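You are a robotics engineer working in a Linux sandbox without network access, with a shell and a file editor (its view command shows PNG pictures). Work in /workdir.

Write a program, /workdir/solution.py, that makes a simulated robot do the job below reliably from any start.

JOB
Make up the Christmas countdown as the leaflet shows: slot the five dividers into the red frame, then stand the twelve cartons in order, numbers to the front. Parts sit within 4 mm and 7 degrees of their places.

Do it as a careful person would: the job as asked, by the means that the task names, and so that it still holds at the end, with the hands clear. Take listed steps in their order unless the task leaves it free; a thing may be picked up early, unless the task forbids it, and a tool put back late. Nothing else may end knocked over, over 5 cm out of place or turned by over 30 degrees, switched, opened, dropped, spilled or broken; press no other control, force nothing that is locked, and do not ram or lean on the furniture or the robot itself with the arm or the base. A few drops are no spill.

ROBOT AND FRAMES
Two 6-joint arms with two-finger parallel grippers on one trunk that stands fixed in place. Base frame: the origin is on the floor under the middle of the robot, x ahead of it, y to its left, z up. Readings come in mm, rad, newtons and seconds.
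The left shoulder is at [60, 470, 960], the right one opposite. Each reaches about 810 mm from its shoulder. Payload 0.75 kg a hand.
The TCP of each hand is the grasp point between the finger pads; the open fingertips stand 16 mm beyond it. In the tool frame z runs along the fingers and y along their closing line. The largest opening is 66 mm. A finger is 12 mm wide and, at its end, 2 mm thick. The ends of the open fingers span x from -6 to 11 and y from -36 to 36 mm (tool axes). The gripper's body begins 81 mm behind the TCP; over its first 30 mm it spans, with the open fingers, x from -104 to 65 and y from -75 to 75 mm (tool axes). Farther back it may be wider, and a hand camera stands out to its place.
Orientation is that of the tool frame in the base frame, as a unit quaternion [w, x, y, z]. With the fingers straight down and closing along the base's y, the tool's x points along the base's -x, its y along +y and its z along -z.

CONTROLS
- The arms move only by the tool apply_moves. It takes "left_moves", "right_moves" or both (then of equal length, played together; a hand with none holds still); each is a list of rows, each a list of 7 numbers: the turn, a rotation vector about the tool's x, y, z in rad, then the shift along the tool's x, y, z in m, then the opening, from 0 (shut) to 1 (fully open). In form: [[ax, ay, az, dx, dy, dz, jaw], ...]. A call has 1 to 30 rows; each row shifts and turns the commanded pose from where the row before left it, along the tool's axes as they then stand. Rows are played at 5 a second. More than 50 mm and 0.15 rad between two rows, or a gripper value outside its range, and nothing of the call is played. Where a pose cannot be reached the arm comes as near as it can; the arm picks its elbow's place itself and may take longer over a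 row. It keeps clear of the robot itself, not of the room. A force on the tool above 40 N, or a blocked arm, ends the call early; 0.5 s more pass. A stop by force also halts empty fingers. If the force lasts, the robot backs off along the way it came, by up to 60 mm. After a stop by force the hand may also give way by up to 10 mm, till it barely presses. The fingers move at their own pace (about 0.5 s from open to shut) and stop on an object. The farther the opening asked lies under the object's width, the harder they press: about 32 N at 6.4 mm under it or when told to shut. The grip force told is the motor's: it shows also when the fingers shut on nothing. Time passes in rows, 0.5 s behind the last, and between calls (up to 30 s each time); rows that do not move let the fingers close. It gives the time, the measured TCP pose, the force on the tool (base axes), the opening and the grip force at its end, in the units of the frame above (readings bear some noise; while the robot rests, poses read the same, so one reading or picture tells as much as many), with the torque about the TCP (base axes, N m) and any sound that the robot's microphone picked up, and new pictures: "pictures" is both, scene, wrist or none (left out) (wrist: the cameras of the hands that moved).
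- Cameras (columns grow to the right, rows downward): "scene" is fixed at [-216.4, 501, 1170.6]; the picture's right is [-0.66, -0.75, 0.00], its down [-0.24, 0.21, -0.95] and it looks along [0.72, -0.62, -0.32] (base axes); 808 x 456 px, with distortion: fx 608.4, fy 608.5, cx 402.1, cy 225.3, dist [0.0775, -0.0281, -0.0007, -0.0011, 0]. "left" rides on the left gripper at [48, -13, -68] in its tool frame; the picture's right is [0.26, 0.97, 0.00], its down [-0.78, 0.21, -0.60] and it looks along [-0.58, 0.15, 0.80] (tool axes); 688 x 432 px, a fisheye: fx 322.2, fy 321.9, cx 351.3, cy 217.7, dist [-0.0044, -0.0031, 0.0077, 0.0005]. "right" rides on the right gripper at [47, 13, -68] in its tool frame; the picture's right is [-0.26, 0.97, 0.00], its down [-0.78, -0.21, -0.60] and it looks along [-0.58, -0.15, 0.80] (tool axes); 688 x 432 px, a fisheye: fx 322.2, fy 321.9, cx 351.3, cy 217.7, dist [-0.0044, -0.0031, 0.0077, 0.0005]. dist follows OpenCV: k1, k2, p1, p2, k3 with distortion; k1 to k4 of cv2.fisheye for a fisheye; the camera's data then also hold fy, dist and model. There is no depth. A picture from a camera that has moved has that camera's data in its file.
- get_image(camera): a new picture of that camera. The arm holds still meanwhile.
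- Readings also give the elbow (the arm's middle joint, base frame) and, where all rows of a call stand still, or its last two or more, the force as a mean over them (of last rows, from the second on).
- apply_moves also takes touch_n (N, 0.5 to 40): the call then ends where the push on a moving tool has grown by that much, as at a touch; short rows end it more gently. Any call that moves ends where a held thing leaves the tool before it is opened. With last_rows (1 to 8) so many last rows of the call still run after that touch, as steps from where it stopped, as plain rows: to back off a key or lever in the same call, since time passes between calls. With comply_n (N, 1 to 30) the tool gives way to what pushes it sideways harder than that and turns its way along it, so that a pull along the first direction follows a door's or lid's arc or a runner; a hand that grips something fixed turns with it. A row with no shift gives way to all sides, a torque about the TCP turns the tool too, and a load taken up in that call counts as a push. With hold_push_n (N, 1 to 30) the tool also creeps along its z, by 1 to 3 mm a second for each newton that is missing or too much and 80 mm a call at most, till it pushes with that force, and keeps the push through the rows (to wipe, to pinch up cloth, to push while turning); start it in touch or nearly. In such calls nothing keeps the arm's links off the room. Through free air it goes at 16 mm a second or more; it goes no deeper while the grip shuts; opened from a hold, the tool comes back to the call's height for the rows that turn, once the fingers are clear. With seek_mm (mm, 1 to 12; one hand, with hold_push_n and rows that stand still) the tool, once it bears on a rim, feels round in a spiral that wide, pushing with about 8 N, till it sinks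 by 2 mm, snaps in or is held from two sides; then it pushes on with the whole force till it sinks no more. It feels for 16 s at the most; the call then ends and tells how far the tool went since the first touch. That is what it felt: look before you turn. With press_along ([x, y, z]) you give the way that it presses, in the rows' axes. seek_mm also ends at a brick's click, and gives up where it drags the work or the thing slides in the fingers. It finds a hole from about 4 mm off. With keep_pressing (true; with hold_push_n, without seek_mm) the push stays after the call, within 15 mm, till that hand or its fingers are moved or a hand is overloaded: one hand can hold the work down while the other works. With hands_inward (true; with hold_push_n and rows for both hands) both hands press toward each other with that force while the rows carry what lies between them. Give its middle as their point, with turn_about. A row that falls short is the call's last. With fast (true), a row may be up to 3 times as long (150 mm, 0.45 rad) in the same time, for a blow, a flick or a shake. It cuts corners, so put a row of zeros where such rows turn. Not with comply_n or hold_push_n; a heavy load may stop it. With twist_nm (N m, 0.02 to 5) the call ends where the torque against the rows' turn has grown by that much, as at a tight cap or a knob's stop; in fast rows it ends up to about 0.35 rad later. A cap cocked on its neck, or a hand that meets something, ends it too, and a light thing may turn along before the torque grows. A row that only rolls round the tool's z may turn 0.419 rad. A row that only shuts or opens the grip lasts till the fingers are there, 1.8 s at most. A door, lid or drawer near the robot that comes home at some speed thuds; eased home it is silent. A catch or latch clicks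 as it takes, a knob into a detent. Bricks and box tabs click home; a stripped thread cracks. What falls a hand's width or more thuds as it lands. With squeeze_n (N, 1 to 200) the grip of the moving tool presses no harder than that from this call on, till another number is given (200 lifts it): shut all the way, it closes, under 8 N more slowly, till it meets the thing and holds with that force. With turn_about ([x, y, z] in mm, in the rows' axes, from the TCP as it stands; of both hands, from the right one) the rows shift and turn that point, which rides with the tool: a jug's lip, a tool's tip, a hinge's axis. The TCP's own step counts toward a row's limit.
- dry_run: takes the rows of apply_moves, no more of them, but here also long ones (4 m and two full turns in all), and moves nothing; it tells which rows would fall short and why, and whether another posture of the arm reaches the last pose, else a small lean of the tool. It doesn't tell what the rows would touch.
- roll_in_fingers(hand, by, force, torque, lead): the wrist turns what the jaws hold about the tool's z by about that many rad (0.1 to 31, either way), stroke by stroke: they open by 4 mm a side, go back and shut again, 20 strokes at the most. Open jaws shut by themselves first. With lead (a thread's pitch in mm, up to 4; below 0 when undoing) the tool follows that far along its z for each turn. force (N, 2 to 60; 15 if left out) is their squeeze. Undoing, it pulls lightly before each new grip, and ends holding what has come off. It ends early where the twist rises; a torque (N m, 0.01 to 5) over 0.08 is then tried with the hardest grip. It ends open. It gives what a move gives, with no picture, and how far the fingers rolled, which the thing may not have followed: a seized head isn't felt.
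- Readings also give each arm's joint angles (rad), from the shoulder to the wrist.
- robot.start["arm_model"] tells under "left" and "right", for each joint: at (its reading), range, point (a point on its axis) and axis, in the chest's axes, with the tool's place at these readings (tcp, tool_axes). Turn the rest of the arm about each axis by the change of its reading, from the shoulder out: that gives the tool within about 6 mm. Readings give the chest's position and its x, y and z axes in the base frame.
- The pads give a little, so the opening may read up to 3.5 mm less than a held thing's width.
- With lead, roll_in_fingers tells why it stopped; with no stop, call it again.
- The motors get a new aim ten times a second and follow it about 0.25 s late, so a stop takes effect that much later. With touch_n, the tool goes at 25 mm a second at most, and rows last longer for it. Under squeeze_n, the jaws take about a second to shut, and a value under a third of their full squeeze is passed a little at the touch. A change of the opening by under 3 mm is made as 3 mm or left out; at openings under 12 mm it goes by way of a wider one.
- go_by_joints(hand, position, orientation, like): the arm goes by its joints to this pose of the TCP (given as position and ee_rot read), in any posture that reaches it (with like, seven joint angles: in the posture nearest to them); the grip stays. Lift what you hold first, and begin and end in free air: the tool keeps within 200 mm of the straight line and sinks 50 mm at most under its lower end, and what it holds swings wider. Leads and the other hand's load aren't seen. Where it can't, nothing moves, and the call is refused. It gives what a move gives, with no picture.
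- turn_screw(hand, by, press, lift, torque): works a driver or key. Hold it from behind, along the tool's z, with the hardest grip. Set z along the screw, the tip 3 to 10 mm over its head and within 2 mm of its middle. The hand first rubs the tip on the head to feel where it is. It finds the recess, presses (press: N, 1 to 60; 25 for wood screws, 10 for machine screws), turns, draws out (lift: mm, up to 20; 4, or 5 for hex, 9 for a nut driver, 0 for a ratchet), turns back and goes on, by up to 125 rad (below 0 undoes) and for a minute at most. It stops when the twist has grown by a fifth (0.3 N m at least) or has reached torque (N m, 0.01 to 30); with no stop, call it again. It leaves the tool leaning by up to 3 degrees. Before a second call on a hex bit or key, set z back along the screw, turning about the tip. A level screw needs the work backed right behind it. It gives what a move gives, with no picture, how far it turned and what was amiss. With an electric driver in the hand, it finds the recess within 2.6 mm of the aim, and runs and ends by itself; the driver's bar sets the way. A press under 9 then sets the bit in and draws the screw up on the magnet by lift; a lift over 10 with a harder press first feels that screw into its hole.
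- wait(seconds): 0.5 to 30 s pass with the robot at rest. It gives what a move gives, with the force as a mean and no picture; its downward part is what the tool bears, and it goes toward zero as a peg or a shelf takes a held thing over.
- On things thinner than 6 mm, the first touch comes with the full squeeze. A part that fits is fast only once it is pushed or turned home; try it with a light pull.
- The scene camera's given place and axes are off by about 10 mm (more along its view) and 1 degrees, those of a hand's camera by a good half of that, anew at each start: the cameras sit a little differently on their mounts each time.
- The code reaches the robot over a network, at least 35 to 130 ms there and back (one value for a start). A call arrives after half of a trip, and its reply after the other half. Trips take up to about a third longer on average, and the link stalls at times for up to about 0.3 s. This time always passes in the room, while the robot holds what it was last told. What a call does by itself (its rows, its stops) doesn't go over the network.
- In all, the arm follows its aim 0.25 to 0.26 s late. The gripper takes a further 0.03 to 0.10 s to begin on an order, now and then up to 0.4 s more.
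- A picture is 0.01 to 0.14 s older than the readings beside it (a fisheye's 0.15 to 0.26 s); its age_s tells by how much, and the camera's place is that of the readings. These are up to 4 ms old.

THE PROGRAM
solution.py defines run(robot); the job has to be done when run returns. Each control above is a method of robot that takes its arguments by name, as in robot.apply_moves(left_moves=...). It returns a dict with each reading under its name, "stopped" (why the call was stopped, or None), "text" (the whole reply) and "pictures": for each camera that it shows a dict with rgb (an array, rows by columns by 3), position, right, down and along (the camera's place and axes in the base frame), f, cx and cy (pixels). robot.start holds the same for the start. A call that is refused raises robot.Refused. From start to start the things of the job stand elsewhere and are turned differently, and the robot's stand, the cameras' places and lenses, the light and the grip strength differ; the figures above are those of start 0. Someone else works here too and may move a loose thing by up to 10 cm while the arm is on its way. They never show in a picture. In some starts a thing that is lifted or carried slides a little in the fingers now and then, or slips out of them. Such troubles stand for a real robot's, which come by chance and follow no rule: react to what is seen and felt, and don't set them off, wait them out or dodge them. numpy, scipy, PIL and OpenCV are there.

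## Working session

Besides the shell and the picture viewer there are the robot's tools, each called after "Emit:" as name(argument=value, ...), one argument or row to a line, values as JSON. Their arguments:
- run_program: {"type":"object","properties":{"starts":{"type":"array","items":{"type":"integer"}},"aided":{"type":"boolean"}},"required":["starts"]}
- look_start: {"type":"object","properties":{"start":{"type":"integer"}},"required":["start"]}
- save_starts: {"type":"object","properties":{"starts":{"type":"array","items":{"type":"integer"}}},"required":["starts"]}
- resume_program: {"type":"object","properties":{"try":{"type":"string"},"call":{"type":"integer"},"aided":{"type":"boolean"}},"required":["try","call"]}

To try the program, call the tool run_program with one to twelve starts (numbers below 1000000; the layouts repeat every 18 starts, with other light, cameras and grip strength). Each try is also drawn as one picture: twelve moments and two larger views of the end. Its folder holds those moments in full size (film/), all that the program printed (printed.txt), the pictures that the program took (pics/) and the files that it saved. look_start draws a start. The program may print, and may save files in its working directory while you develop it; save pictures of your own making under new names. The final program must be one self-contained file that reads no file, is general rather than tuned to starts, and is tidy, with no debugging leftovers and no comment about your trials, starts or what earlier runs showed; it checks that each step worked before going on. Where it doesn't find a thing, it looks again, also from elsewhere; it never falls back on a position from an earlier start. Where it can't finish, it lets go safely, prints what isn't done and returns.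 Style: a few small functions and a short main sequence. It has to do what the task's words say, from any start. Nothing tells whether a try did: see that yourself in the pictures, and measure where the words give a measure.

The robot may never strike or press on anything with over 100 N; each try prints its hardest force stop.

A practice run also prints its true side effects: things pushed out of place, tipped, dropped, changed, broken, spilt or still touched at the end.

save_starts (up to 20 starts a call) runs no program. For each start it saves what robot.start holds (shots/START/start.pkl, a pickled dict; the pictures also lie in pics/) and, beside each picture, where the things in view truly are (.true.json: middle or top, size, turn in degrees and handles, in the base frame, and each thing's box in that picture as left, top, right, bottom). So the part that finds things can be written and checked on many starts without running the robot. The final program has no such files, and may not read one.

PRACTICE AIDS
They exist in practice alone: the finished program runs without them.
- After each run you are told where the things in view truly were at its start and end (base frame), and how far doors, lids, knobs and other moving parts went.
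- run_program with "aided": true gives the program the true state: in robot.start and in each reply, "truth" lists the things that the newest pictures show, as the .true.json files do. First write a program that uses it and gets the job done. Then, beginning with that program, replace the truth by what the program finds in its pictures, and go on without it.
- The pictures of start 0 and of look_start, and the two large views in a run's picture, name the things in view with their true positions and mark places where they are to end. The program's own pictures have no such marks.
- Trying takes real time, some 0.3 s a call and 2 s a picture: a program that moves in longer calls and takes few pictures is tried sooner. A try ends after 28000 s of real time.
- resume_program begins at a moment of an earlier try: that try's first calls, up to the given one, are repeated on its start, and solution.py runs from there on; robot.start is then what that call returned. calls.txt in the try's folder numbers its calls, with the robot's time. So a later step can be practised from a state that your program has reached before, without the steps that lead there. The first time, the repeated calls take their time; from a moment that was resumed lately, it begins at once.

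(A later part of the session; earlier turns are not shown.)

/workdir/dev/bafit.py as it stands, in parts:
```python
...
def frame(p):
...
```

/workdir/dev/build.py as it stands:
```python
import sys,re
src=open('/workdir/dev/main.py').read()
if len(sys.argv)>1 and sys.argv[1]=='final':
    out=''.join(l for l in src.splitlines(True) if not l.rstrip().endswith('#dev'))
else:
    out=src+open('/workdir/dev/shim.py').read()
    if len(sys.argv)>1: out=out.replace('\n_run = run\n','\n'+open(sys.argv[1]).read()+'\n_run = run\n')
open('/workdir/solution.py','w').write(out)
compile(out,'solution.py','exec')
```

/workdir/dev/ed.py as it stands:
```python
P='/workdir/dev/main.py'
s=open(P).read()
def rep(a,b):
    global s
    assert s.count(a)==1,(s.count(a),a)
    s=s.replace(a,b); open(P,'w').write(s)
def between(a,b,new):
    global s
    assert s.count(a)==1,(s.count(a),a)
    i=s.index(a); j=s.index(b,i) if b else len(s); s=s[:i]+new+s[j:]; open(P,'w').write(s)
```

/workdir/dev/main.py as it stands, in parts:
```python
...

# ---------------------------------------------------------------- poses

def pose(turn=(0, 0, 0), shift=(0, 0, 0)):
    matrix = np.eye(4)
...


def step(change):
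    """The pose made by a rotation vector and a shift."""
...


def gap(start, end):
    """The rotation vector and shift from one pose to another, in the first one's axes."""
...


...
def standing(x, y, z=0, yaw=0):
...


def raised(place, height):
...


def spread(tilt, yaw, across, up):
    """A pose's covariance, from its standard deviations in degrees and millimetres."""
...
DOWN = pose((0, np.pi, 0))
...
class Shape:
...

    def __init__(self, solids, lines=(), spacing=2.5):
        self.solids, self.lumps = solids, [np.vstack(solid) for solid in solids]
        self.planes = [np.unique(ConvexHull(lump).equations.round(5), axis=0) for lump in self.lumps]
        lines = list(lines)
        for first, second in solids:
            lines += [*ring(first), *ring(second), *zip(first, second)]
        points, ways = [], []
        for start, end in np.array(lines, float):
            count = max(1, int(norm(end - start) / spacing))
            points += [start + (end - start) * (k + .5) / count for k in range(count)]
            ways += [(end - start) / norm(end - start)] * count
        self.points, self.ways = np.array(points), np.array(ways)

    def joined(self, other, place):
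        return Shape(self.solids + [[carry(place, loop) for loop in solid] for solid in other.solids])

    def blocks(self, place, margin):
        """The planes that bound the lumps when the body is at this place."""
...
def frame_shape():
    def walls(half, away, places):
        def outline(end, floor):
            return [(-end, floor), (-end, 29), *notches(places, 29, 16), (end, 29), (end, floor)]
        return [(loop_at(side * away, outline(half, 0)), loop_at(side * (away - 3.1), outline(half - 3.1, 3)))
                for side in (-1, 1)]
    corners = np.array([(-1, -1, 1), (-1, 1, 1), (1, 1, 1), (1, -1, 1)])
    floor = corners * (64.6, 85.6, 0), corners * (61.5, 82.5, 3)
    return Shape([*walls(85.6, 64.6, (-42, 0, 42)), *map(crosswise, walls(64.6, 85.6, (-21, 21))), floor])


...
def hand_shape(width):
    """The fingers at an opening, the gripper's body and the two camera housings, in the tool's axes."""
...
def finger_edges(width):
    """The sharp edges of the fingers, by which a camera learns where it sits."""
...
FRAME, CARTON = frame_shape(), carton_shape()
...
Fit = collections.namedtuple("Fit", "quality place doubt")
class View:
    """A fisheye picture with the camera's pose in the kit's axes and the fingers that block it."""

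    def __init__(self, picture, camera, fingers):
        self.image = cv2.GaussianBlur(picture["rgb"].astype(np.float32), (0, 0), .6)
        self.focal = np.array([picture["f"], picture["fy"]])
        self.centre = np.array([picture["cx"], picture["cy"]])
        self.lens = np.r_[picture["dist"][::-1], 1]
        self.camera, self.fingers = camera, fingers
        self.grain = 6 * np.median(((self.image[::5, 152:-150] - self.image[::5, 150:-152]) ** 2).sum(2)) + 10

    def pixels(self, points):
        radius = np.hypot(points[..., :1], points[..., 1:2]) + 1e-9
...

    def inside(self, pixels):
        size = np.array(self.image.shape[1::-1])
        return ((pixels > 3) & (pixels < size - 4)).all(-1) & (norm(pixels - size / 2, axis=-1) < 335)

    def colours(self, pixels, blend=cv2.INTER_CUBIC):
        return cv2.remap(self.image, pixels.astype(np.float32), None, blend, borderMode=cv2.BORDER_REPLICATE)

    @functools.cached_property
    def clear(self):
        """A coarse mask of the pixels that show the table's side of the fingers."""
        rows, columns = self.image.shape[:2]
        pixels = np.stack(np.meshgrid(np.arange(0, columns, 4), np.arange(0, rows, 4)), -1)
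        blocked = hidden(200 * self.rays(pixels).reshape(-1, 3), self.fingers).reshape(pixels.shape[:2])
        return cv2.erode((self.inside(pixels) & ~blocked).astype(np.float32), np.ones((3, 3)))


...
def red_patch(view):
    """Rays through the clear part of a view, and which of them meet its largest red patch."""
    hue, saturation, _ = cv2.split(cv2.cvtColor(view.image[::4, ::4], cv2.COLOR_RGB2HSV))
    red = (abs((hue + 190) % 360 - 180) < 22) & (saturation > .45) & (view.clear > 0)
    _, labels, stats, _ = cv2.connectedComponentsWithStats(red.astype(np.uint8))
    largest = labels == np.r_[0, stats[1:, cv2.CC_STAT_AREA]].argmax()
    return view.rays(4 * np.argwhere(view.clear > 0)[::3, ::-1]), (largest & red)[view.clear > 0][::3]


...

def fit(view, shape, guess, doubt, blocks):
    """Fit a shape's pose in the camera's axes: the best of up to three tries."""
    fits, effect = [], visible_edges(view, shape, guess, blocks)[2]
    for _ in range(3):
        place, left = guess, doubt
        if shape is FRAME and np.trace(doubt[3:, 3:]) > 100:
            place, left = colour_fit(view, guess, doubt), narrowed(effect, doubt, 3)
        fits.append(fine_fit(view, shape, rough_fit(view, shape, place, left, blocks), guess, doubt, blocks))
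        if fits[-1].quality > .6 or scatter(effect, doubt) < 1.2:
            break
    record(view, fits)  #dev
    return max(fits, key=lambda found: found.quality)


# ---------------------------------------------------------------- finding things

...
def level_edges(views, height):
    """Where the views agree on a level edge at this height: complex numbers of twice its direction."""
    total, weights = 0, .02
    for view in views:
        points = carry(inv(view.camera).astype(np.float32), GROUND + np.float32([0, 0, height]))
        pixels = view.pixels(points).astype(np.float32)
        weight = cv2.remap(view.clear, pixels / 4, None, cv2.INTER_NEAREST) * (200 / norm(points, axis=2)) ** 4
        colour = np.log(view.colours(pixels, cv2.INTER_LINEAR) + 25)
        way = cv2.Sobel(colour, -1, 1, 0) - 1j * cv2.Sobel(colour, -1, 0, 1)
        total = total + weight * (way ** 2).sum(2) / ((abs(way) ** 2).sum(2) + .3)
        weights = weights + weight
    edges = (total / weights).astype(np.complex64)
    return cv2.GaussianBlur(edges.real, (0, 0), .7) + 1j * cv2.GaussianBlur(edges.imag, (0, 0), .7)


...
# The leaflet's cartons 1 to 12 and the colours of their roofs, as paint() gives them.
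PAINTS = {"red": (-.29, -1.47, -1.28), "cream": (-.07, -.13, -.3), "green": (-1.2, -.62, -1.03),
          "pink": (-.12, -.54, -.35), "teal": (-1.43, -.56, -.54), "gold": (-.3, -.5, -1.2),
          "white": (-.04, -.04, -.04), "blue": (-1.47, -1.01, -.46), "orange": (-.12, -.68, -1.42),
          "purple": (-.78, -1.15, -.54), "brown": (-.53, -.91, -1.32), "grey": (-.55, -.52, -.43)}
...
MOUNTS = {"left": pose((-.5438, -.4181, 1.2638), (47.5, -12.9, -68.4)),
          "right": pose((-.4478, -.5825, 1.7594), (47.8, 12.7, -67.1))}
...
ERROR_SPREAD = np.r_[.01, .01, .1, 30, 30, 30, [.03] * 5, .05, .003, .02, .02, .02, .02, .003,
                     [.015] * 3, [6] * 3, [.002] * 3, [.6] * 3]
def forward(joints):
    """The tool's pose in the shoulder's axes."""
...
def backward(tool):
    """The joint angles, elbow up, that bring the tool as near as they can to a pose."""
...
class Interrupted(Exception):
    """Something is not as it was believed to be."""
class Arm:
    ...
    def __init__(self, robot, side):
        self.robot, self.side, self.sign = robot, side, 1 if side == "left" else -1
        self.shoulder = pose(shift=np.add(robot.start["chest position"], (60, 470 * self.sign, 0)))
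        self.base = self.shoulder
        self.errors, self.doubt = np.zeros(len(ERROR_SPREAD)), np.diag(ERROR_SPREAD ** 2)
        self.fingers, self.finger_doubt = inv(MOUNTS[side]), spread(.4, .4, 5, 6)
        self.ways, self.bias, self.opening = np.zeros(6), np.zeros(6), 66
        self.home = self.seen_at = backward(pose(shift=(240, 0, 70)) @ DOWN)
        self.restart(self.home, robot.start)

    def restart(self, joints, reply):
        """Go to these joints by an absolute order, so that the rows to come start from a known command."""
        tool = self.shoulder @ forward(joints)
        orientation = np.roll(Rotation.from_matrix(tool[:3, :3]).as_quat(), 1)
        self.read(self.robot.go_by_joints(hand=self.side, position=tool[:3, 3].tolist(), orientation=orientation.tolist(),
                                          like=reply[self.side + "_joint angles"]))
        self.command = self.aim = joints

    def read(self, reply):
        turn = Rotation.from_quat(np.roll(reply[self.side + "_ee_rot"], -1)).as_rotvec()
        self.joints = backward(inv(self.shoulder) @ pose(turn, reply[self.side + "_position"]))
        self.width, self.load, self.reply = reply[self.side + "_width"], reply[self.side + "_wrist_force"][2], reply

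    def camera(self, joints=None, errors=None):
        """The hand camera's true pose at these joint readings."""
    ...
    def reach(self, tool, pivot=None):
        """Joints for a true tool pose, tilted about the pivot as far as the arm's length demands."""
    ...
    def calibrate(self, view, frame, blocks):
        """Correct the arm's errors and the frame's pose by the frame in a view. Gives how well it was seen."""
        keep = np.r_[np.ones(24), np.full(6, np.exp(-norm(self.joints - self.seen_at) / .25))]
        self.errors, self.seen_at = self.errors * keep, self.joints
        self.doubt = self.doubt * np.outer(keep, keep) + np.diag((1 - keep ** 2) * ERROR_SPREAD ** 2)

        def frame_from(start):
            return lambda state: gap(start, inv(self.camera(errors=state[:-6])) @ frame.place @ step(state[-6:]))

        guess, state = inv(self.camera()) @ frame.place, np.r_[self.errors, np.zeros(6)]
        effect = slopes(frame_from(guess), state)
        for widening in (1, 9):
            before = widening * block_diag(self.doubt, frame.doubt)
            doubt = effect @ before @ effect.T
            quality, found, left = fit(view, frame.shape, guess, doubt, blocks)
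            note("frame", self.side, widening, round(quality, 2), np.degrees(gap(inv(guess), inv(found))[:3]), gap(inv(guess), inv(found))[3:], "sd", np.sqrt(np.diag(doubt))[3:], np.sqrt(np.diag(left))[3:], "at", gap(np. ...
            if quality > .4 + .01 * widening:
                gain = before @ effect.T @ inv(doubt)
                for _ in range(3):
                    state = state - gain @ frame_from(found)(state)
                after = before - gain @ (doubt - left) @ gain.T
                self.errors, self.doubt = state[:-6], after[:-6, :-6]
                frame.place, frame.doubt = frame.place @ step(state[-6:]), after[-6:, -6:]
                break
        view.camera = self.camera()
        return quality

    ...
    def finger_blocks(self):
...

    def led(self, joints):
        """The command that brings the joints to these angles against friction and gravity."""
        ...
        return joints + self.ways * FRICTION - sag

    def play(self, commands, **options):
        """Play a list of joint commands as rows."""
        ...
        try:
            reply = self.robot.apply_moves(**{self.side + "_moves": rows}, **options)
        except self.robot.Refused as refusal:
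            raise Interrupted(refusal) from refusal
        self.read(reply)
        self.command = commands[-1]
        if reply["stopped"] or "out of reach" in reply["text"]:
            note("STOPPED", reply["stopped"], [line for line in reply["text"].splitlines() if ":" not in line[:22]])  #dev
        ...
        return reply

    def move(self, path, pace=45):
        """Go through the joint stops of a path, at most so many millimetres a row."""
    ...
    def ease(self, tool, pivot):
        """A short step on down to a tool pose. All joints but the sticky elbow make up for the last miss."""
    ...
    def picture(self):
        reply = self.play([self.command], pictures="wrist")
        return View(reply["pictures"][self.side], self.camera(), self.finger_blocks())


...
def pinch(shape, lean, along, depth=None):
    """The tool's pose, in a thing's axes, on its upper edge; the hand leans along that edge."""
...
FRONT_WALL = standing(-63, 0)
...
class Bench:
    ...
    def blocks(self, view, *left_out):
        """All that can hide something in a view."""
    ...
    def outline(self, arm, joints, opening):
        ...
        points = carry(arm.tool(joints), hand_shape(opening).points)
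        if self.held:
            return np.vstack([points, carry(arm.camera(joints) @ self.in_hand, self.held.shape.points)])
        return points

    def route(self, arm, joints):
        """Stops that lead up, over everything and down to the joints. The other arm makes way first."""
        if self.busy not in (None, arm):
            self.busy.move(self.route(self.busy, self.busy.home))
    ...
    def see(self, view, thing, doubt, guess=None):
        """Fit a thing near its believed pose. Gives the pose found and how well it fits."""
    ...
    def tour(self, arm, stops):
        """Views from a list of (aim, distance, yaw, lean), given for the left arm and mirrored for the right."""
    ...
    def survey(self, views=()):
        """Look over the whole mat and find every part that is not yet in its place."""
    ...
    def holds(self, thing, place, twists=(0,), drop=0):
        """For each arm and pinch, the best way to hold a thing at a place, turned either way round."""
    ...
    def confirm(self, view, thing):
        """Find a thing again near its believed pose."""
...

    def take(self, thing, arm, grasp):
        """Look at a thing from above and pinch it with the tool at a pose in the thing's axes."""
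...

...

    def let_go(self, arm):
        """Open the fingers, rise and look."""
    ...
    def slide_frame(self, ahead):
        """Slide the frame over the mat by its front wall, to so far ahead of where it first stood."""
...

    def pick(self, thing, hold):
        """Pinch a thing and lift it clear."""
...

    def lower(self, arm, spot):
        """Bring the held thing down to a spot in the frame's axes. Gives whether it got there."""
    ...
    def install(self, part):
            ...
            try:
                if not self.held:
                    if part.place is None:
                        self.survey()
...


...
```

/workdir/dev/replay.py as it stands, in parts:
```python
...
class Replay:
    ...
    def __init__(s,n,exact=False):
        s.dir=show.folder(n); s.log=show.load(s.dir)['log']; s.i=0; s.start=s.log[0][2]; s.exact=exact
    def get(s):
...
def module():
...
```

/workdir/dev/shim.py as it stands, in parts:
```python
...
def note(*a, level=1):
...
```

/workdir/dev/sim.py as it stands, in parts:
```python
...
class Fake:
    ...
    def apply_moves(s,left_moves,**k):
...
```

```bash
cd /workdir/dev; cat > t43.py <<'E'
import re,glob,sys,numpy as np,replay,itertools
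from scipy.optimize import linear_sum_assignment as lsa
m=replay.module(); P=np.array(list(m.PAINTS.values())); N=list(m.PAINTS); ALL=[]
for f in sorted(sum((glob.glob(f'/workdir/runs/{a}_*/notes.txt') for a in sys.argv[1:]),[])):
    C=[];first=None
    for l in open(f):
        if 'candidate' in l:
            g=re.findall(r'\[([^\]]*)\]',l); first=first or g[0]
            if g[0]==first and len(g)==4:
                p,q,c=(np.array(x.split(),float) for x in g[1:]); C.append((q.mean(),p,c))
    C.sort(key=lambda c:-c[0]); K=[]
    for c in C:
        if all(np.linalg.norm(c[1]-k[1])>25 for k in K): K.append(c)
    if len(K)<12: continue
    X=np.array([k[2] for k in K[:12]]); D=np.linalg.norm(P[:,None]-X,axis=2); r,c=lsa(D); ALL.append(X[c])
    mg=min((D[i,c[j]]+D[j,c[i]]-D[i,c[i]]-D[j,c[j]],N[i],N[j]) for i,j in itertools.combinations(range(12),2))
    print(f.split('/')[3],'q12 %.2f q13 %.2f'%(K[11][0],K[12][0] if len(K)>12 else 0),'worst %.2f %s'%(D[r,c].max(),N[D[r,c].argmax()]),'margin %.2f %s %s'%mg)
A=np.array(ALL)
for i,n in enumerate(N): print(n,P[i],A[:,i].mean(0).round(2),A[:,i].std(0).round(2))
E
python t43.py 018 019
```

```text
018_start0 q12 0.46 q13 0.19 worst 0.28 orange margin 0.51 cream white
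018_start11 q12 0.48 q13 0.22 worst 0.29 orange margin 0.49 cream white
018_start14 q12 0.49 q13 0.16 worst 0.25 orange margin 0.49 cream white
018_start15 q12 0.49 q13 0.16 worst 0.26 orange margin 0.49 gold orange
018_start2 q12 0.50 q13 0.15 worst 0.24 orange margin 0.53 cream white
018_start4 q12 0.18 q13 0.16 worst 0.94 brown margin 0.05 brown grey
019_start0 q12 0.46 q13 0.27 worst 0.25 orange margin 0.53 cream white
019_start1 q12 0.52 q13 0.18 worst 0.29 orange margin 0.49 cream white
019_start14 q12 0.48 q13 0.14 worst 0.23 orange margin 0.47 cream white
019_start15 q12 0.51 q13 0.17 worst 0.26 orange margin 0.49 cream white
019_start17 q12 0.44 q13 0.16 worst 0.35 orange margin 0.45 cream white
019_start5 q12 0.47 q13 0.18 worst 0.29 green margin 0.46 cream white
019_start7 q12 0.39 q13 0.17 worst 0.20 orange margin 0.47 cream white
019_start9 q12 0.48 q13 0.17 worst 0.17 purple margin 0.51 cream white
red [-0.29 -1.47 -1.28] [-0.3  -1.51 -1.33] [0.02 0.06 0.04]
cream [-0.07 -0.13 -0.3 ] [-0.09 -0.14 -0.32] [0.01 0.01 0.02]
green [-1.2  -0.62 -1.03] [-1.28 -0.65 -1.1 ] [0.07 0.04 0.07]
pink [-0.12 -0.54 -0.35] [-0.13 -0.55 -0.37] [0.02 0.02 0.01]
teal [-1.43 -0.56 -0.54] [-1.53 -0.58 -0.55] [0.05 0.03 0.03]
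gold [-0.3 -0.5 -1.2] [-0.31 -0.5  -1.21] [0.02 0.02 0.04]
white [-0.04 -0.04 -0.04] [-0.06 -0.06 -0.05] [0.01 0.01 0.01]
blue [-1.47 -1.01 -0.46] [-1.48 -1.01 -0.46] [0.05 0.03 0.03]
orange [-0.12 -0.68 -1.42] [-0.14 -0.72 -1.68] [0.02 0.01 0.05]
purple [-0.78 -1.15 -0.54] [-0.84 -1.23 -0.59] [0.05 0.04 0.03]
brown [-0.53 -0.91 -1.32] [-0.54 -0.9  -1.29] [0.03 0.1  0.23]
grey [-0.55 -0.52 -0.43] [-0.54 -0.51 -0.42] [0.05 0.06 0.07]
```

```bash
cd /workdir/dev; for r in 0 14 15 9 5 7 1; do echo -n "$r: n=$(grep -c 'frame [lr][a-z]* 1 ' ../runs/019_start$r/notes.txt) low: "; awk '$3=="frame" && ($4=="left"||$4=="right") && $6<0.42 {printf "%s%s:%s ", substr($1,2),($5==9?"w":""),$6}' ../runs/019_start$r/notes.txt; echo; done; python stats.py 019 2>&1 | tail -12
```

```text
0: n=128 low: 199:0 199w:0 228:0 228w:0 387:0 387w:0 459:0 459w:0 500:0.37 500w:0.38 556:0 556w:0 583:0 583w:0 
14: n=143 low: 202:0 202w:0 409:0 409w:0 483:0.4 541:0.36 541w:0.41 544:0 544w:0 
15: n=127 low: 161:0 161w:0 196:0 196w:0 223:0.4 231:0 231w:0 249:0 249w:0 280:0 280w:0 455:0 455w:0 512:0 512w:0 588:0 588w:0 
9: n=119 low: 182:0 182w:0 287:0 287w:0 319:0 319w:0 339:0 339w:0 472:0 472w:0 
5: n=122 low: 128:0 128w:0 156:0 156w:0 184:0 184w:0 227:0 227w:0 281:0 281w:0 441:0 441w:0 494:0 494w:0 
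7: n=79 low: 193:0.38 193w:0.39 220:0.37 220w:0.35 222:0.34 222w:0.38 226:0.38 226w:0.38 248:0.41 
1: n=78 low: 209:0.41 223:0.39 223w:0.4 238:0.4 238w:0.4 
far 18 mean [-0.26 -0.11 -1.36  0.17 -0.16  1.11] rms [0.76 0.58 2.13 1.18 0.9  2.93] n 4.9 P(cross>1.1) 0.17 after>1.5 0.89 blocked 1.0 first 1.19
near 43 mean [ 0.07 -0.05 -1.74  0.6  -0.19  0.55] rms [0.52 0.44 2.24 1.2  0.91 1.74] n 4.1 P(cross>1.1) 0.05 after>1.5 0.65 blocked 0.0 first 1.23
```

```bash
cd /workdir/dev; cat > e4.py <<'E'
from ed import *
# ---- views know the opening; fingers from several views
rep('''    """A fisheye picture with the camera's pose in the kit's axes and the fingers that block it."""

    def __init__(self, picture, camera, fingers):
''','''    """A fisheye picture of an arm, with its camera's pose in the kit's axes and its fingers' opening."""

    def __init__(self, picture, arm):
''')
rep('''        self.camera, self.fingers = camera, fingers
''','''        self.arm, self.camera, self.width, self.shows_frame = arm, arm.camera(), arm.width, False
''')
rep('''    @functools.cached_property
    def clear(self):''','''    @property
    def fingers(self):
        return hand_shape(round(self.width)).blocks(self.arm.fingers, .8)[:4]

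    def clear(self):''')
rep('''    red = (abs((hue + 190) % 360 - 180) < 22) & (saturation > .45) & (view.clear > 0)
''','''    clear = view.clear() > 0
    red = (abs((hue + 190) % 360 - 180) < 22) & (saturation > .45) & clear
''')
rep('''np.argwhere(view.clear > 0)[::3, ::-1]), (largest & red)[view.clear > 0][::3]''','''np.argwhere(clear)[::3, ::-1]), (largest & red)[clear][::3]''')
rep('cv2.remap(view.clear, pixels','cv2.remap(view.clear(), pixels')
rep('''        self.fingers, self.finger_doubt = inv(MOUNTS[side]), spread(.4, .4, 5, 6)
        self.ways, self.bias, self.opening = np.zeros(6), np.zeros(6), 66
        self.home = self.seen_at = backward(pose(shift=(240, 0, 70)) @ DOWN)
        self.restart(self.home, robot.start)
''','''        self.ways, self.bias, self.opening = np.zeros(6), np.zeros(6), 66
        self.home = self.seen_at = backward(pose(shift=(240, 0, 70)) @ DOWN)
        self.read(robot.start)
        self.find_fingers([View(robot.start["pictures"][side], self)])

    def forget(self, base):
        """Drop what was learnt about the arm, and start from a rough pose of its shoulder."""
        self.base, self.errors, self.doubt = base, np.zeros(len(ERROR_SPREAD)), np.diag(ERROR_SPREAD ** 2)

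    def placement(self):
        """The pose of the robot's base frame in the kit's axes, as this arm has learnt it."""
        return step(self.errors[:6]) @ self.base @ inv(self.shoulder)
''')
rep('''        self.base = self.shoulder
        self.errors, self.doubt = np.zeros(len(ERROR_SPREAD)), np.diag(ERROR_SPREAD ** 2)
''','''        self.forget(self.shoulder)
''')
between('    def restart(self, joints, reply):','    def read(self, reply):','''    def order(self, control, **arguments):
        try:
            self.read(control(**arguments))
        except self.robot.Refused as refusal:
            raise Interrupted(refusal) from refusal
        return self.reply

    def restart(self, joints):
        """Go to these joints by an absolute order, so that the rows to come start from a known command."""
        tool = self.shoulder @ forward(joints)
        self.order(self.robot.go_by_joints, hand=self.side, position=tool[:3, 3].tolist(),
                   orientation=np.roll(Rotation.from_matrix(tool[:3, :3]).as_quat(), 1).tolist(),
                   like=self.reply[self.side + "_joint angles"])
        self.command = self.aim = joints

''')
rep('''        try:
            reply = self.robot.apply_moves(**{self.side + "_moves": rows}, **options)
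        except self.robot.Refused as refusal:
            raise Interrupted(refusal) from refusal
        self.read(reply)
''','''        reply = self.order(self.robot.apply_moves, **{self.side + "_moves": rows}, **options)
''')
rep('''        self.joints = backward(inv(self.shoulder) @ pose(turn, reply[self.side + "_position"]))
''','''        self.joints = backward(inv(self.shoulder) @ pose(turn, reply[self.side + "_position"]))
''')
between('        for widening in (1, 9):','    def led(self, joints):','''        usual = block_diag(self.doubt, frame.doubt)
        moved = block_diag(self.doubt, frame.doubt + spread(0, 15, 40, 0))
        best, before = Fit(0, guess, None), None
        for trial, enough in (usual, .45), (9 * usual, .3), (moved, 0):
            doubt = effect @ trial @ effect.T
            seen = fit(view, frame.shape, guess, doubt, blocks)
            note("frame", self.side, 1 if trial is usual else 99 if trial is moved else 9, round(seen.quality, 2), np.degrees(gap(inv(guess), inv(seen.place))[:3]), gap(inv(guess), inv(seen.place))[3:], "sd", np.sqrt(np.diag(doubt))[3:], np.sqrt(np.diag(seen.doubt))[3:], "at", gap(np.eye(4), frame.place)[2:5] * (57.3, 1, 1))  #dev
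            if seen.quality > max(best.quality + .05, .45 if is_vague(doubt) else .3 if trial is usual else .4):
                best, before = seen, trial
            if best.quality > enough or not seen.quality:
                break
        if best.quality:
            doubt = effect @ before @ effect.T
            gain = before @ effect.T @ inv(doubt)
            for _ in range(3):
                state = state - gain @ frame_from(best.place)(state)
            after = before - gain @ (doubt - best.doubt) @ gain.T
            self.errors, self.doubt = state[:-6], after[:-6, :-6]
            frame.place, frame.doubt = frame.place @ step(state[-6:]), after[-6:, -6:]
        view.camera, view.shows_frame = self.camera(), best.quality > 0

    def find_fingers(self, views):
        """Learn the tool's pose in the camera's axes: that view's answer which suits all views best."""
        def settle(view):
            seen, qualities = fit(view, finger_edges(view.width), inv(MOUNTS[self.side]), spread(.4, .4, 5, 6), []), []
            for other in views:
                seen = fit(other, finger_edges(other.width), seen.place, seen.doubt + spread(.03, .03, .15, .15), [])
                qualities.append(seen.quality)
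            return seen._replace(quality=np.mean(qualities))

        quality, self.fingers, _ = best_of(map(settle, views))
        note("fingers", self.side, len(views), round(quality, 2), np.degrees(gap(inv(MOUNTS[self.side]), self.fingers)[:3]), gap(inv(MOUNTS[self.side]), self.fingers)[3:])  #dev
        return quality

''')
rep('''Correct the arm's errors and the frame's pose by the frame in a view. Gives how well it was seen.''','''Correct the arm's errors and the frame's pose by a view, doubting them more where the frame is missed.''')
rep('''        reply = self.play([self.command], pictures="wrist")
        return View(reply["pictures"][self.side], self.camera(), self.finger_blocks())
''','''        return View(self.play([self.command], pictures="wrist")["pictures"][self.side], self)
''')
rep('''        if shape is FRAME and np.trace(doubt[3:, 3:]) > 100:''','''        if shape.red and is_vague(doubt):''')
rep('''def fit(view, shape, guess, doubt, blocks):''','''def is_vague(doubt):
    return np.trace(doubt[3:, 3:]) > 100


def best_of(fits):
    return max(fits, key=lambda found: found.quality)


def fit(view, shape, guess, doubt, blocks):''')
rep('''    return max(fits, key=lambda found: found.quality)


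# ------''','''    return best_of(fits)


# ------''')
rep('''    def __init__(self, solids, lines=(), spacing=2.5):
        self.solids, self.lumps = solids, [np.vstack(solid) for solid in solids]
''','''    def __init__(self, solids, lines=(), spacing=2.5, red=False):
        self.solids, self.lumps, self.red = solids, [np.vstack(solid) for solid in solids], red
''')
rep('''for solid in other.solids])''','''for solid in other.solids], red=self.red)''')
rep('''(-21, 21))), floor])''','''(-21, 21))), floor], red=True)''')
between('PAINTS = {','\n\n# ------','''PAINTS = {"red": (-.3, -1.51, -1.33), "cream": (-.09, -.14, -.32), "green": (-1.28, -.65, -1.1),
          "pink": (-.13, -.55, -.37), "teal": (-1.53, -.58, -.55), "gold": (-.31, -.5, -1.21),
          "white": (-.06, -.06, -.05), "blue": (-1.48, -1.01, -.46), "orange": (-.14, -.72, -1.65),
          "purple": (-.84, -1.23, -.59), "brown": (-.54, -.92, -1.35), "grey": (-.55, -.52, -.43)}
''')
E
python e4.py; grep -n "class Bench" main.py
```

```text
730:class Bench:
```

```bash
cd /workdir/dev; grep -h skipped ../runs/01[89]*/notes.txt | sed -E 's/ +/ /g' | cut -d' ' -f3- | sort | uniq -c | head; cat > e6.py <<'E'
from ed import *
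rep('''        self.read(robot.start)
''','''        self.read(robot.start)
        self.command = self.aim = self.joints
''')
between('    def slide_frame(self, ahead, slack):','    def pick(self','''    def slide_frame(self, ahead, slack):
        """Slide the frame over the mat by its front wall, to so far ahead of where it first stood."""
        self.anchor = standing(ahead, 0)
        self.take_bearings()
        for _ in range(3):
            hold = min(self.holds(self.frame, self.frame.place @ FRONT_WALL), key=lambda hold: hold.cost)
            if norm(gap(self.anchor, self.frame.place)[3:]) < slack or hold.cost > 1000:
                break
            note("plan slide", round(ahead), hold.arm.side, hold.pinch[1], round(hold.cost))  #dev
            arm = hold.arm
            self.take(self.frame, arm, FRONT_WALL @ hold.turn @ pinch(FRAME, *hold.pinch))
            tool = raised(self.anchor @ inv(self.frame.place) @ arm.tool(), 1.5)
            self.frame.doubt = self.frame.doubt + spread(0, 1, 2, 0)
            arm.move([arm.reach(tool)], pace=6)
            for _ in range(2):
                miss = arm.ease(tool, self.anchor[:3, 3])
            self.frame.place = self.anchor @ standing(*miss[:2], 0, miss[3])
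            self.let_go(arm)
            self.confirm(self.slanted_view(arm), self.frame)
            note("RESULT slide", miss, gap(np.eye(4), self.frame.place)[2:5] * (57.3, 1, 1))  #dev
        return True

''')
rep('''            view = next(self.tour(arm, SLANTED_VIEWS, self.frame.place))
''','''            view = self.slanted_view(arm)
''')
rep('''    def calibrate(self, arm):
''','''    def slanted_view(self, arm):
        """A view of the frame that shows none of its walls and dividers edge on."""
        for view in self.tour(arm, SLANTED_VIEWS, self.frame.place):
            if view.shows_frame:
                return view
        raise Interrupted("the frame is not seen")

    def calibrate(self, arm):
''')
rep('''            self.confirm(self.slanted_view(arm), self.frame)
''','''            self.slanted_view(arm)
''')
between('''        if thing is self.frame:
            if view.shows_frame:''','    def take(self','''        if thing is self.frame:
            found = view.shows_frame
        else:
            seen = self.see(view, thing, spread(.5, 4, 3, 1))
            if seen.quality < .4 and thing.shape is CARTON:
                seen = best_of([seen, self.see(view, thing, spread(.5, 12, 10, 1))])
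            found = seen.quality > (.33 if thing.shape is CARTON else .2)
            thing.place = seen.place if found else thing.place
        if not found:
            raise Interrupted(f"{thing.name} is not where it was")

''')
between('''        if self.troubled:
''','''            if not self.held:
                self.survey()''','''        if self.troubled:
            try:
                self.slanted_view(self.busy)
            except Interrupted:
                self.frame.doubt = self.frame.doubt + spread(0, 15, 40, 0)
                raise
''')
rep('''SLANTED_VIEWS = [((0, 0), 170, -45, 25), ((0, 0), 190, -45, 10), ((0, 0), 170, 45, -10)]''','''SLANTED_VIEWS = [((0, 0), 170, -45, 25), ((0, 0), 240, -35, 10), ((0, 0), 190, 45, -10)]''')
between('''        if self.held:
            spots = [''','        arm.move(self.route(arm, arm.home))','''        if self.held:
            ways = [(hold.cost, spot @ hold.turn) for spot in self.free_spots(self.held) for hold in self.holds(self.held, spot)
                    if hold.arm is arm and hold.pinch == self.errand[0].pinch]
            _, spot = min(ways, key=lambda way: way[0], default=(0, standing(-160, 0)))
            self.lower(arm, inv(self.frame.place) @ spot)
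            self.let_go(arm)
''')
rep('''        bench.insist(lambda: bench.survey() or bench.surveys > 2)
''','''        bench.insist(bench.survey)
''')
rep('''        return all(part.place is not None for part in loose)
''','''        return all(part.place is not None for part in loose) or self.surveys > 2
''')
E
python e6.py; python build.py; python replay.py 19_17 2>&1 | grep -v "candidate\|frame [lr]" | cut -c1-170 | head -40
```

```text
Traceback (most recent call last):
  File "/workdir/solution.py", line 1256, in run
    try: _run(Recorder(robot))
         ~~~~^^^^^^^^^^^^^^^^^
  File "/workdir/solution.py", line 1202, in run
    bench = Bench(robot)
  File "/workdir/solution.py", line 743, in __init__
    self.arms = [Arm(robot, "left"), Arm(robot, "right")]
                 ~~~^^^^^^^^^^^^^^^
  File "/workdir/solution.py", line 526, in __init__
    self.find_fingers([View(robot.start["pictures"][side], self)])
                       ~~~~^^^^^^^^^^^^^^^^^^^^^^^^^^^^^^^^^^^^^
  File "/workdir/solution.py", line 194, in __init__
    self.image = cv2.GaussianBlur(picture["rgb"].astype(np.float32), (0, 0), .6)
                                  ~~~~~~~^^^^^^^
KeyError: 'rgb'
real 0 cpu 0 calls 0 sim 0.0
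```

```bash
cd /workdir/dev; python - <<'E'
s=open('replay.py').read()
s=s.replace("s.start=s.log[0][2]; s.exact=exact","s.start=dict(s.log[0][2]); s.exact=exact\n        s.start['pictures']={k:dict(p,rgb=cv2.imread(f'{s.dir}/pics/000_{k}.png')[:,:,::-1]) for k,p in s.start['pictures'].items()}")
open('replay.py','w').write(s)
E
python replay.py 19_17 2>&1 | grep -v "candidate" | cut -c1-150 | head -24
```

```text
[0 0] fingers left 1 0.8 [ 0.07 -0.46  0.02] [ 0.31 -1.54  8.03]
[0 0] fingers right 1 0.79 [-0.11 -0.34 -0.15] [-6.32 -0.35  7.95]
[4 8] frame left 1 0.56 [ 1.19 -0.58 -1.1 ] [ 6.74  2.03 11.35] sd [38.34 40.49 39.84] [0.43 0.23 0.86] at [0. 0. 0.]
[6 12] frame left 1 0.63 [0.17 0.23 0.08] [-0.05  1.21  0.56] sd [2.08 4.85 2.32] [0.19 0.13 0.44] at [0. 0. 0.]
[8 14] frame left 1 0.62 [ 0.12 -0.09 -0.35] [-0.31 -1.17 -1.78] sd [3.83 3.31 3.18] [0.16 0.11 0.2 ] at [0. 0. 0.]
[10 20] frame left 1 0.67 [-0.12 -0.08 -0.  ] [ 2.36 -0.46 -0.46] sd [10.01  6.3   4.02] [0.08 0.21 0.19] at [0. 0. 0.]
[12 23] frame left 1 0.68 [-0.11  0.04  0.03] [-0.36  1.01  0.65] sd [1.76 1.58 1.66] [0.09 0.17 0.23] at [0. 0. 0.]
[14 27] frame left 1 0.66 [ 0.06 -0.03 -0.02] [-0.07 -0.07 -0.24] sd [1.32 1.28 1.47] [0.18 0.15 0.29] at [0. 0. 0.]
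[17 35] frame left 1 0.65 [ 0.31 -0.13 -0.12] [-0.66  2.63  1.03] sd [1.51 2.06 1.59] [0.08 0.12 0.23] at [0. 0. 0.]
[19 39] frame left 1 0.52 [-0.04  0.04 -0.03] [-0.16  0.33  0.64] sd [0.99 0.97 0.79] [0.12 0.12 0.28] at [0. 0. 0.]
[19 39] fingers left 7 0.72 [ 0.06 -0.41  0.  ] [ 0.26 -1.65  8.19]
[22 50] frame right 1 0.62 [ 3.24 -0.45  2.89] [ -0.42  10.47 -11.  ] sd [38.22 38.46 41.01] [0.32 0.21 0.74] at [0. 0. 0.]
[24 52] frame right 1 0.67 [ 0.65 -0.11  0.32] [-1.82 -3.47  1.3 ] sd [4.17 3.48 4.09] [0.19 0.1  0.21] at [0. 0. 0.]
[26 58] frame right 1 0.65 [-1.46  0.05 -0.19] [-6.16 -4.47 -3.07] sd [10.27  7.38  4.56] [0.09 0.24 0.21] at [0. 0. 0.]
[28 61] frame right 1 0.7 [0.17 0.   0.1 ] [ 0.6  -0.02  0.59] sd [1.5  1.55 1.5 ] [0.1  0.16 0.23] at [0. 0. 0.]
[30 65] frame right 1 0.67 [ 0.17 -0.01 -0.06] [-0.02 -0.32 -0.35] sd [1.52 1.67 2.21] [0.18 0.15 0.31] at [0. 0. 0.]
[33 73] frame right 1 0.61 [ 0.59  0.07 -0.2 ] [0.8  2.9  1.53] sd [1.61 2.1  1.63] [0.08 0.13 0.25] at [0. 0. 0.]
[35 77] frame right 1 0.64 [-0.01 -0.04  0.09] [-0.46 -0.31  0.02] sd [1.   1.   0.84] [0.14 0.11 0.3 ] at [0. 0. 0.]
[35 77] fingers right 7 0.74 [-0.19 -0.51 -0.26] [-6.48 -0.31  8.39]
[37 81] frame right 1 0.62 [ 0.04  0.01 -0.06] [0.08 0.23 0.19] sd [1.26 2.   1.47] [0.41 0.2  0.45] at [0. 0. 0.]
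[39 84] frame right 1 0.56 [ 0.07 -0.05 -0.08] [-0.95 -0.66  0.01] sd [1.89 1.45 1.79] [0.38 0.6  0.66] at [0. 0. 0.]
[41 87] frame right 1 0.48 [-0.05 -0.07 -0.16] [-0.16 -0.06  0.15] sd [1.66 1.47 1.35] [0.33 0.52 0.76] at [0. 0. 0.]
[43 90] frame right 1 0.59 [ 0.01 -0.07 -0.05] [ 0.47 -0.29 -0.02] sd [1.04 1.01 0.85] [0.24 0.19 0.42] at [0. 0. 0.]
[45 94] frame right 1 0.51 [-0.03 -0.02  0.01] [-0.26 -0.04  0.11] sd [1.26 1.02 1.09] [0.23 0.45 0.45] at [0. 0. 0.]
```

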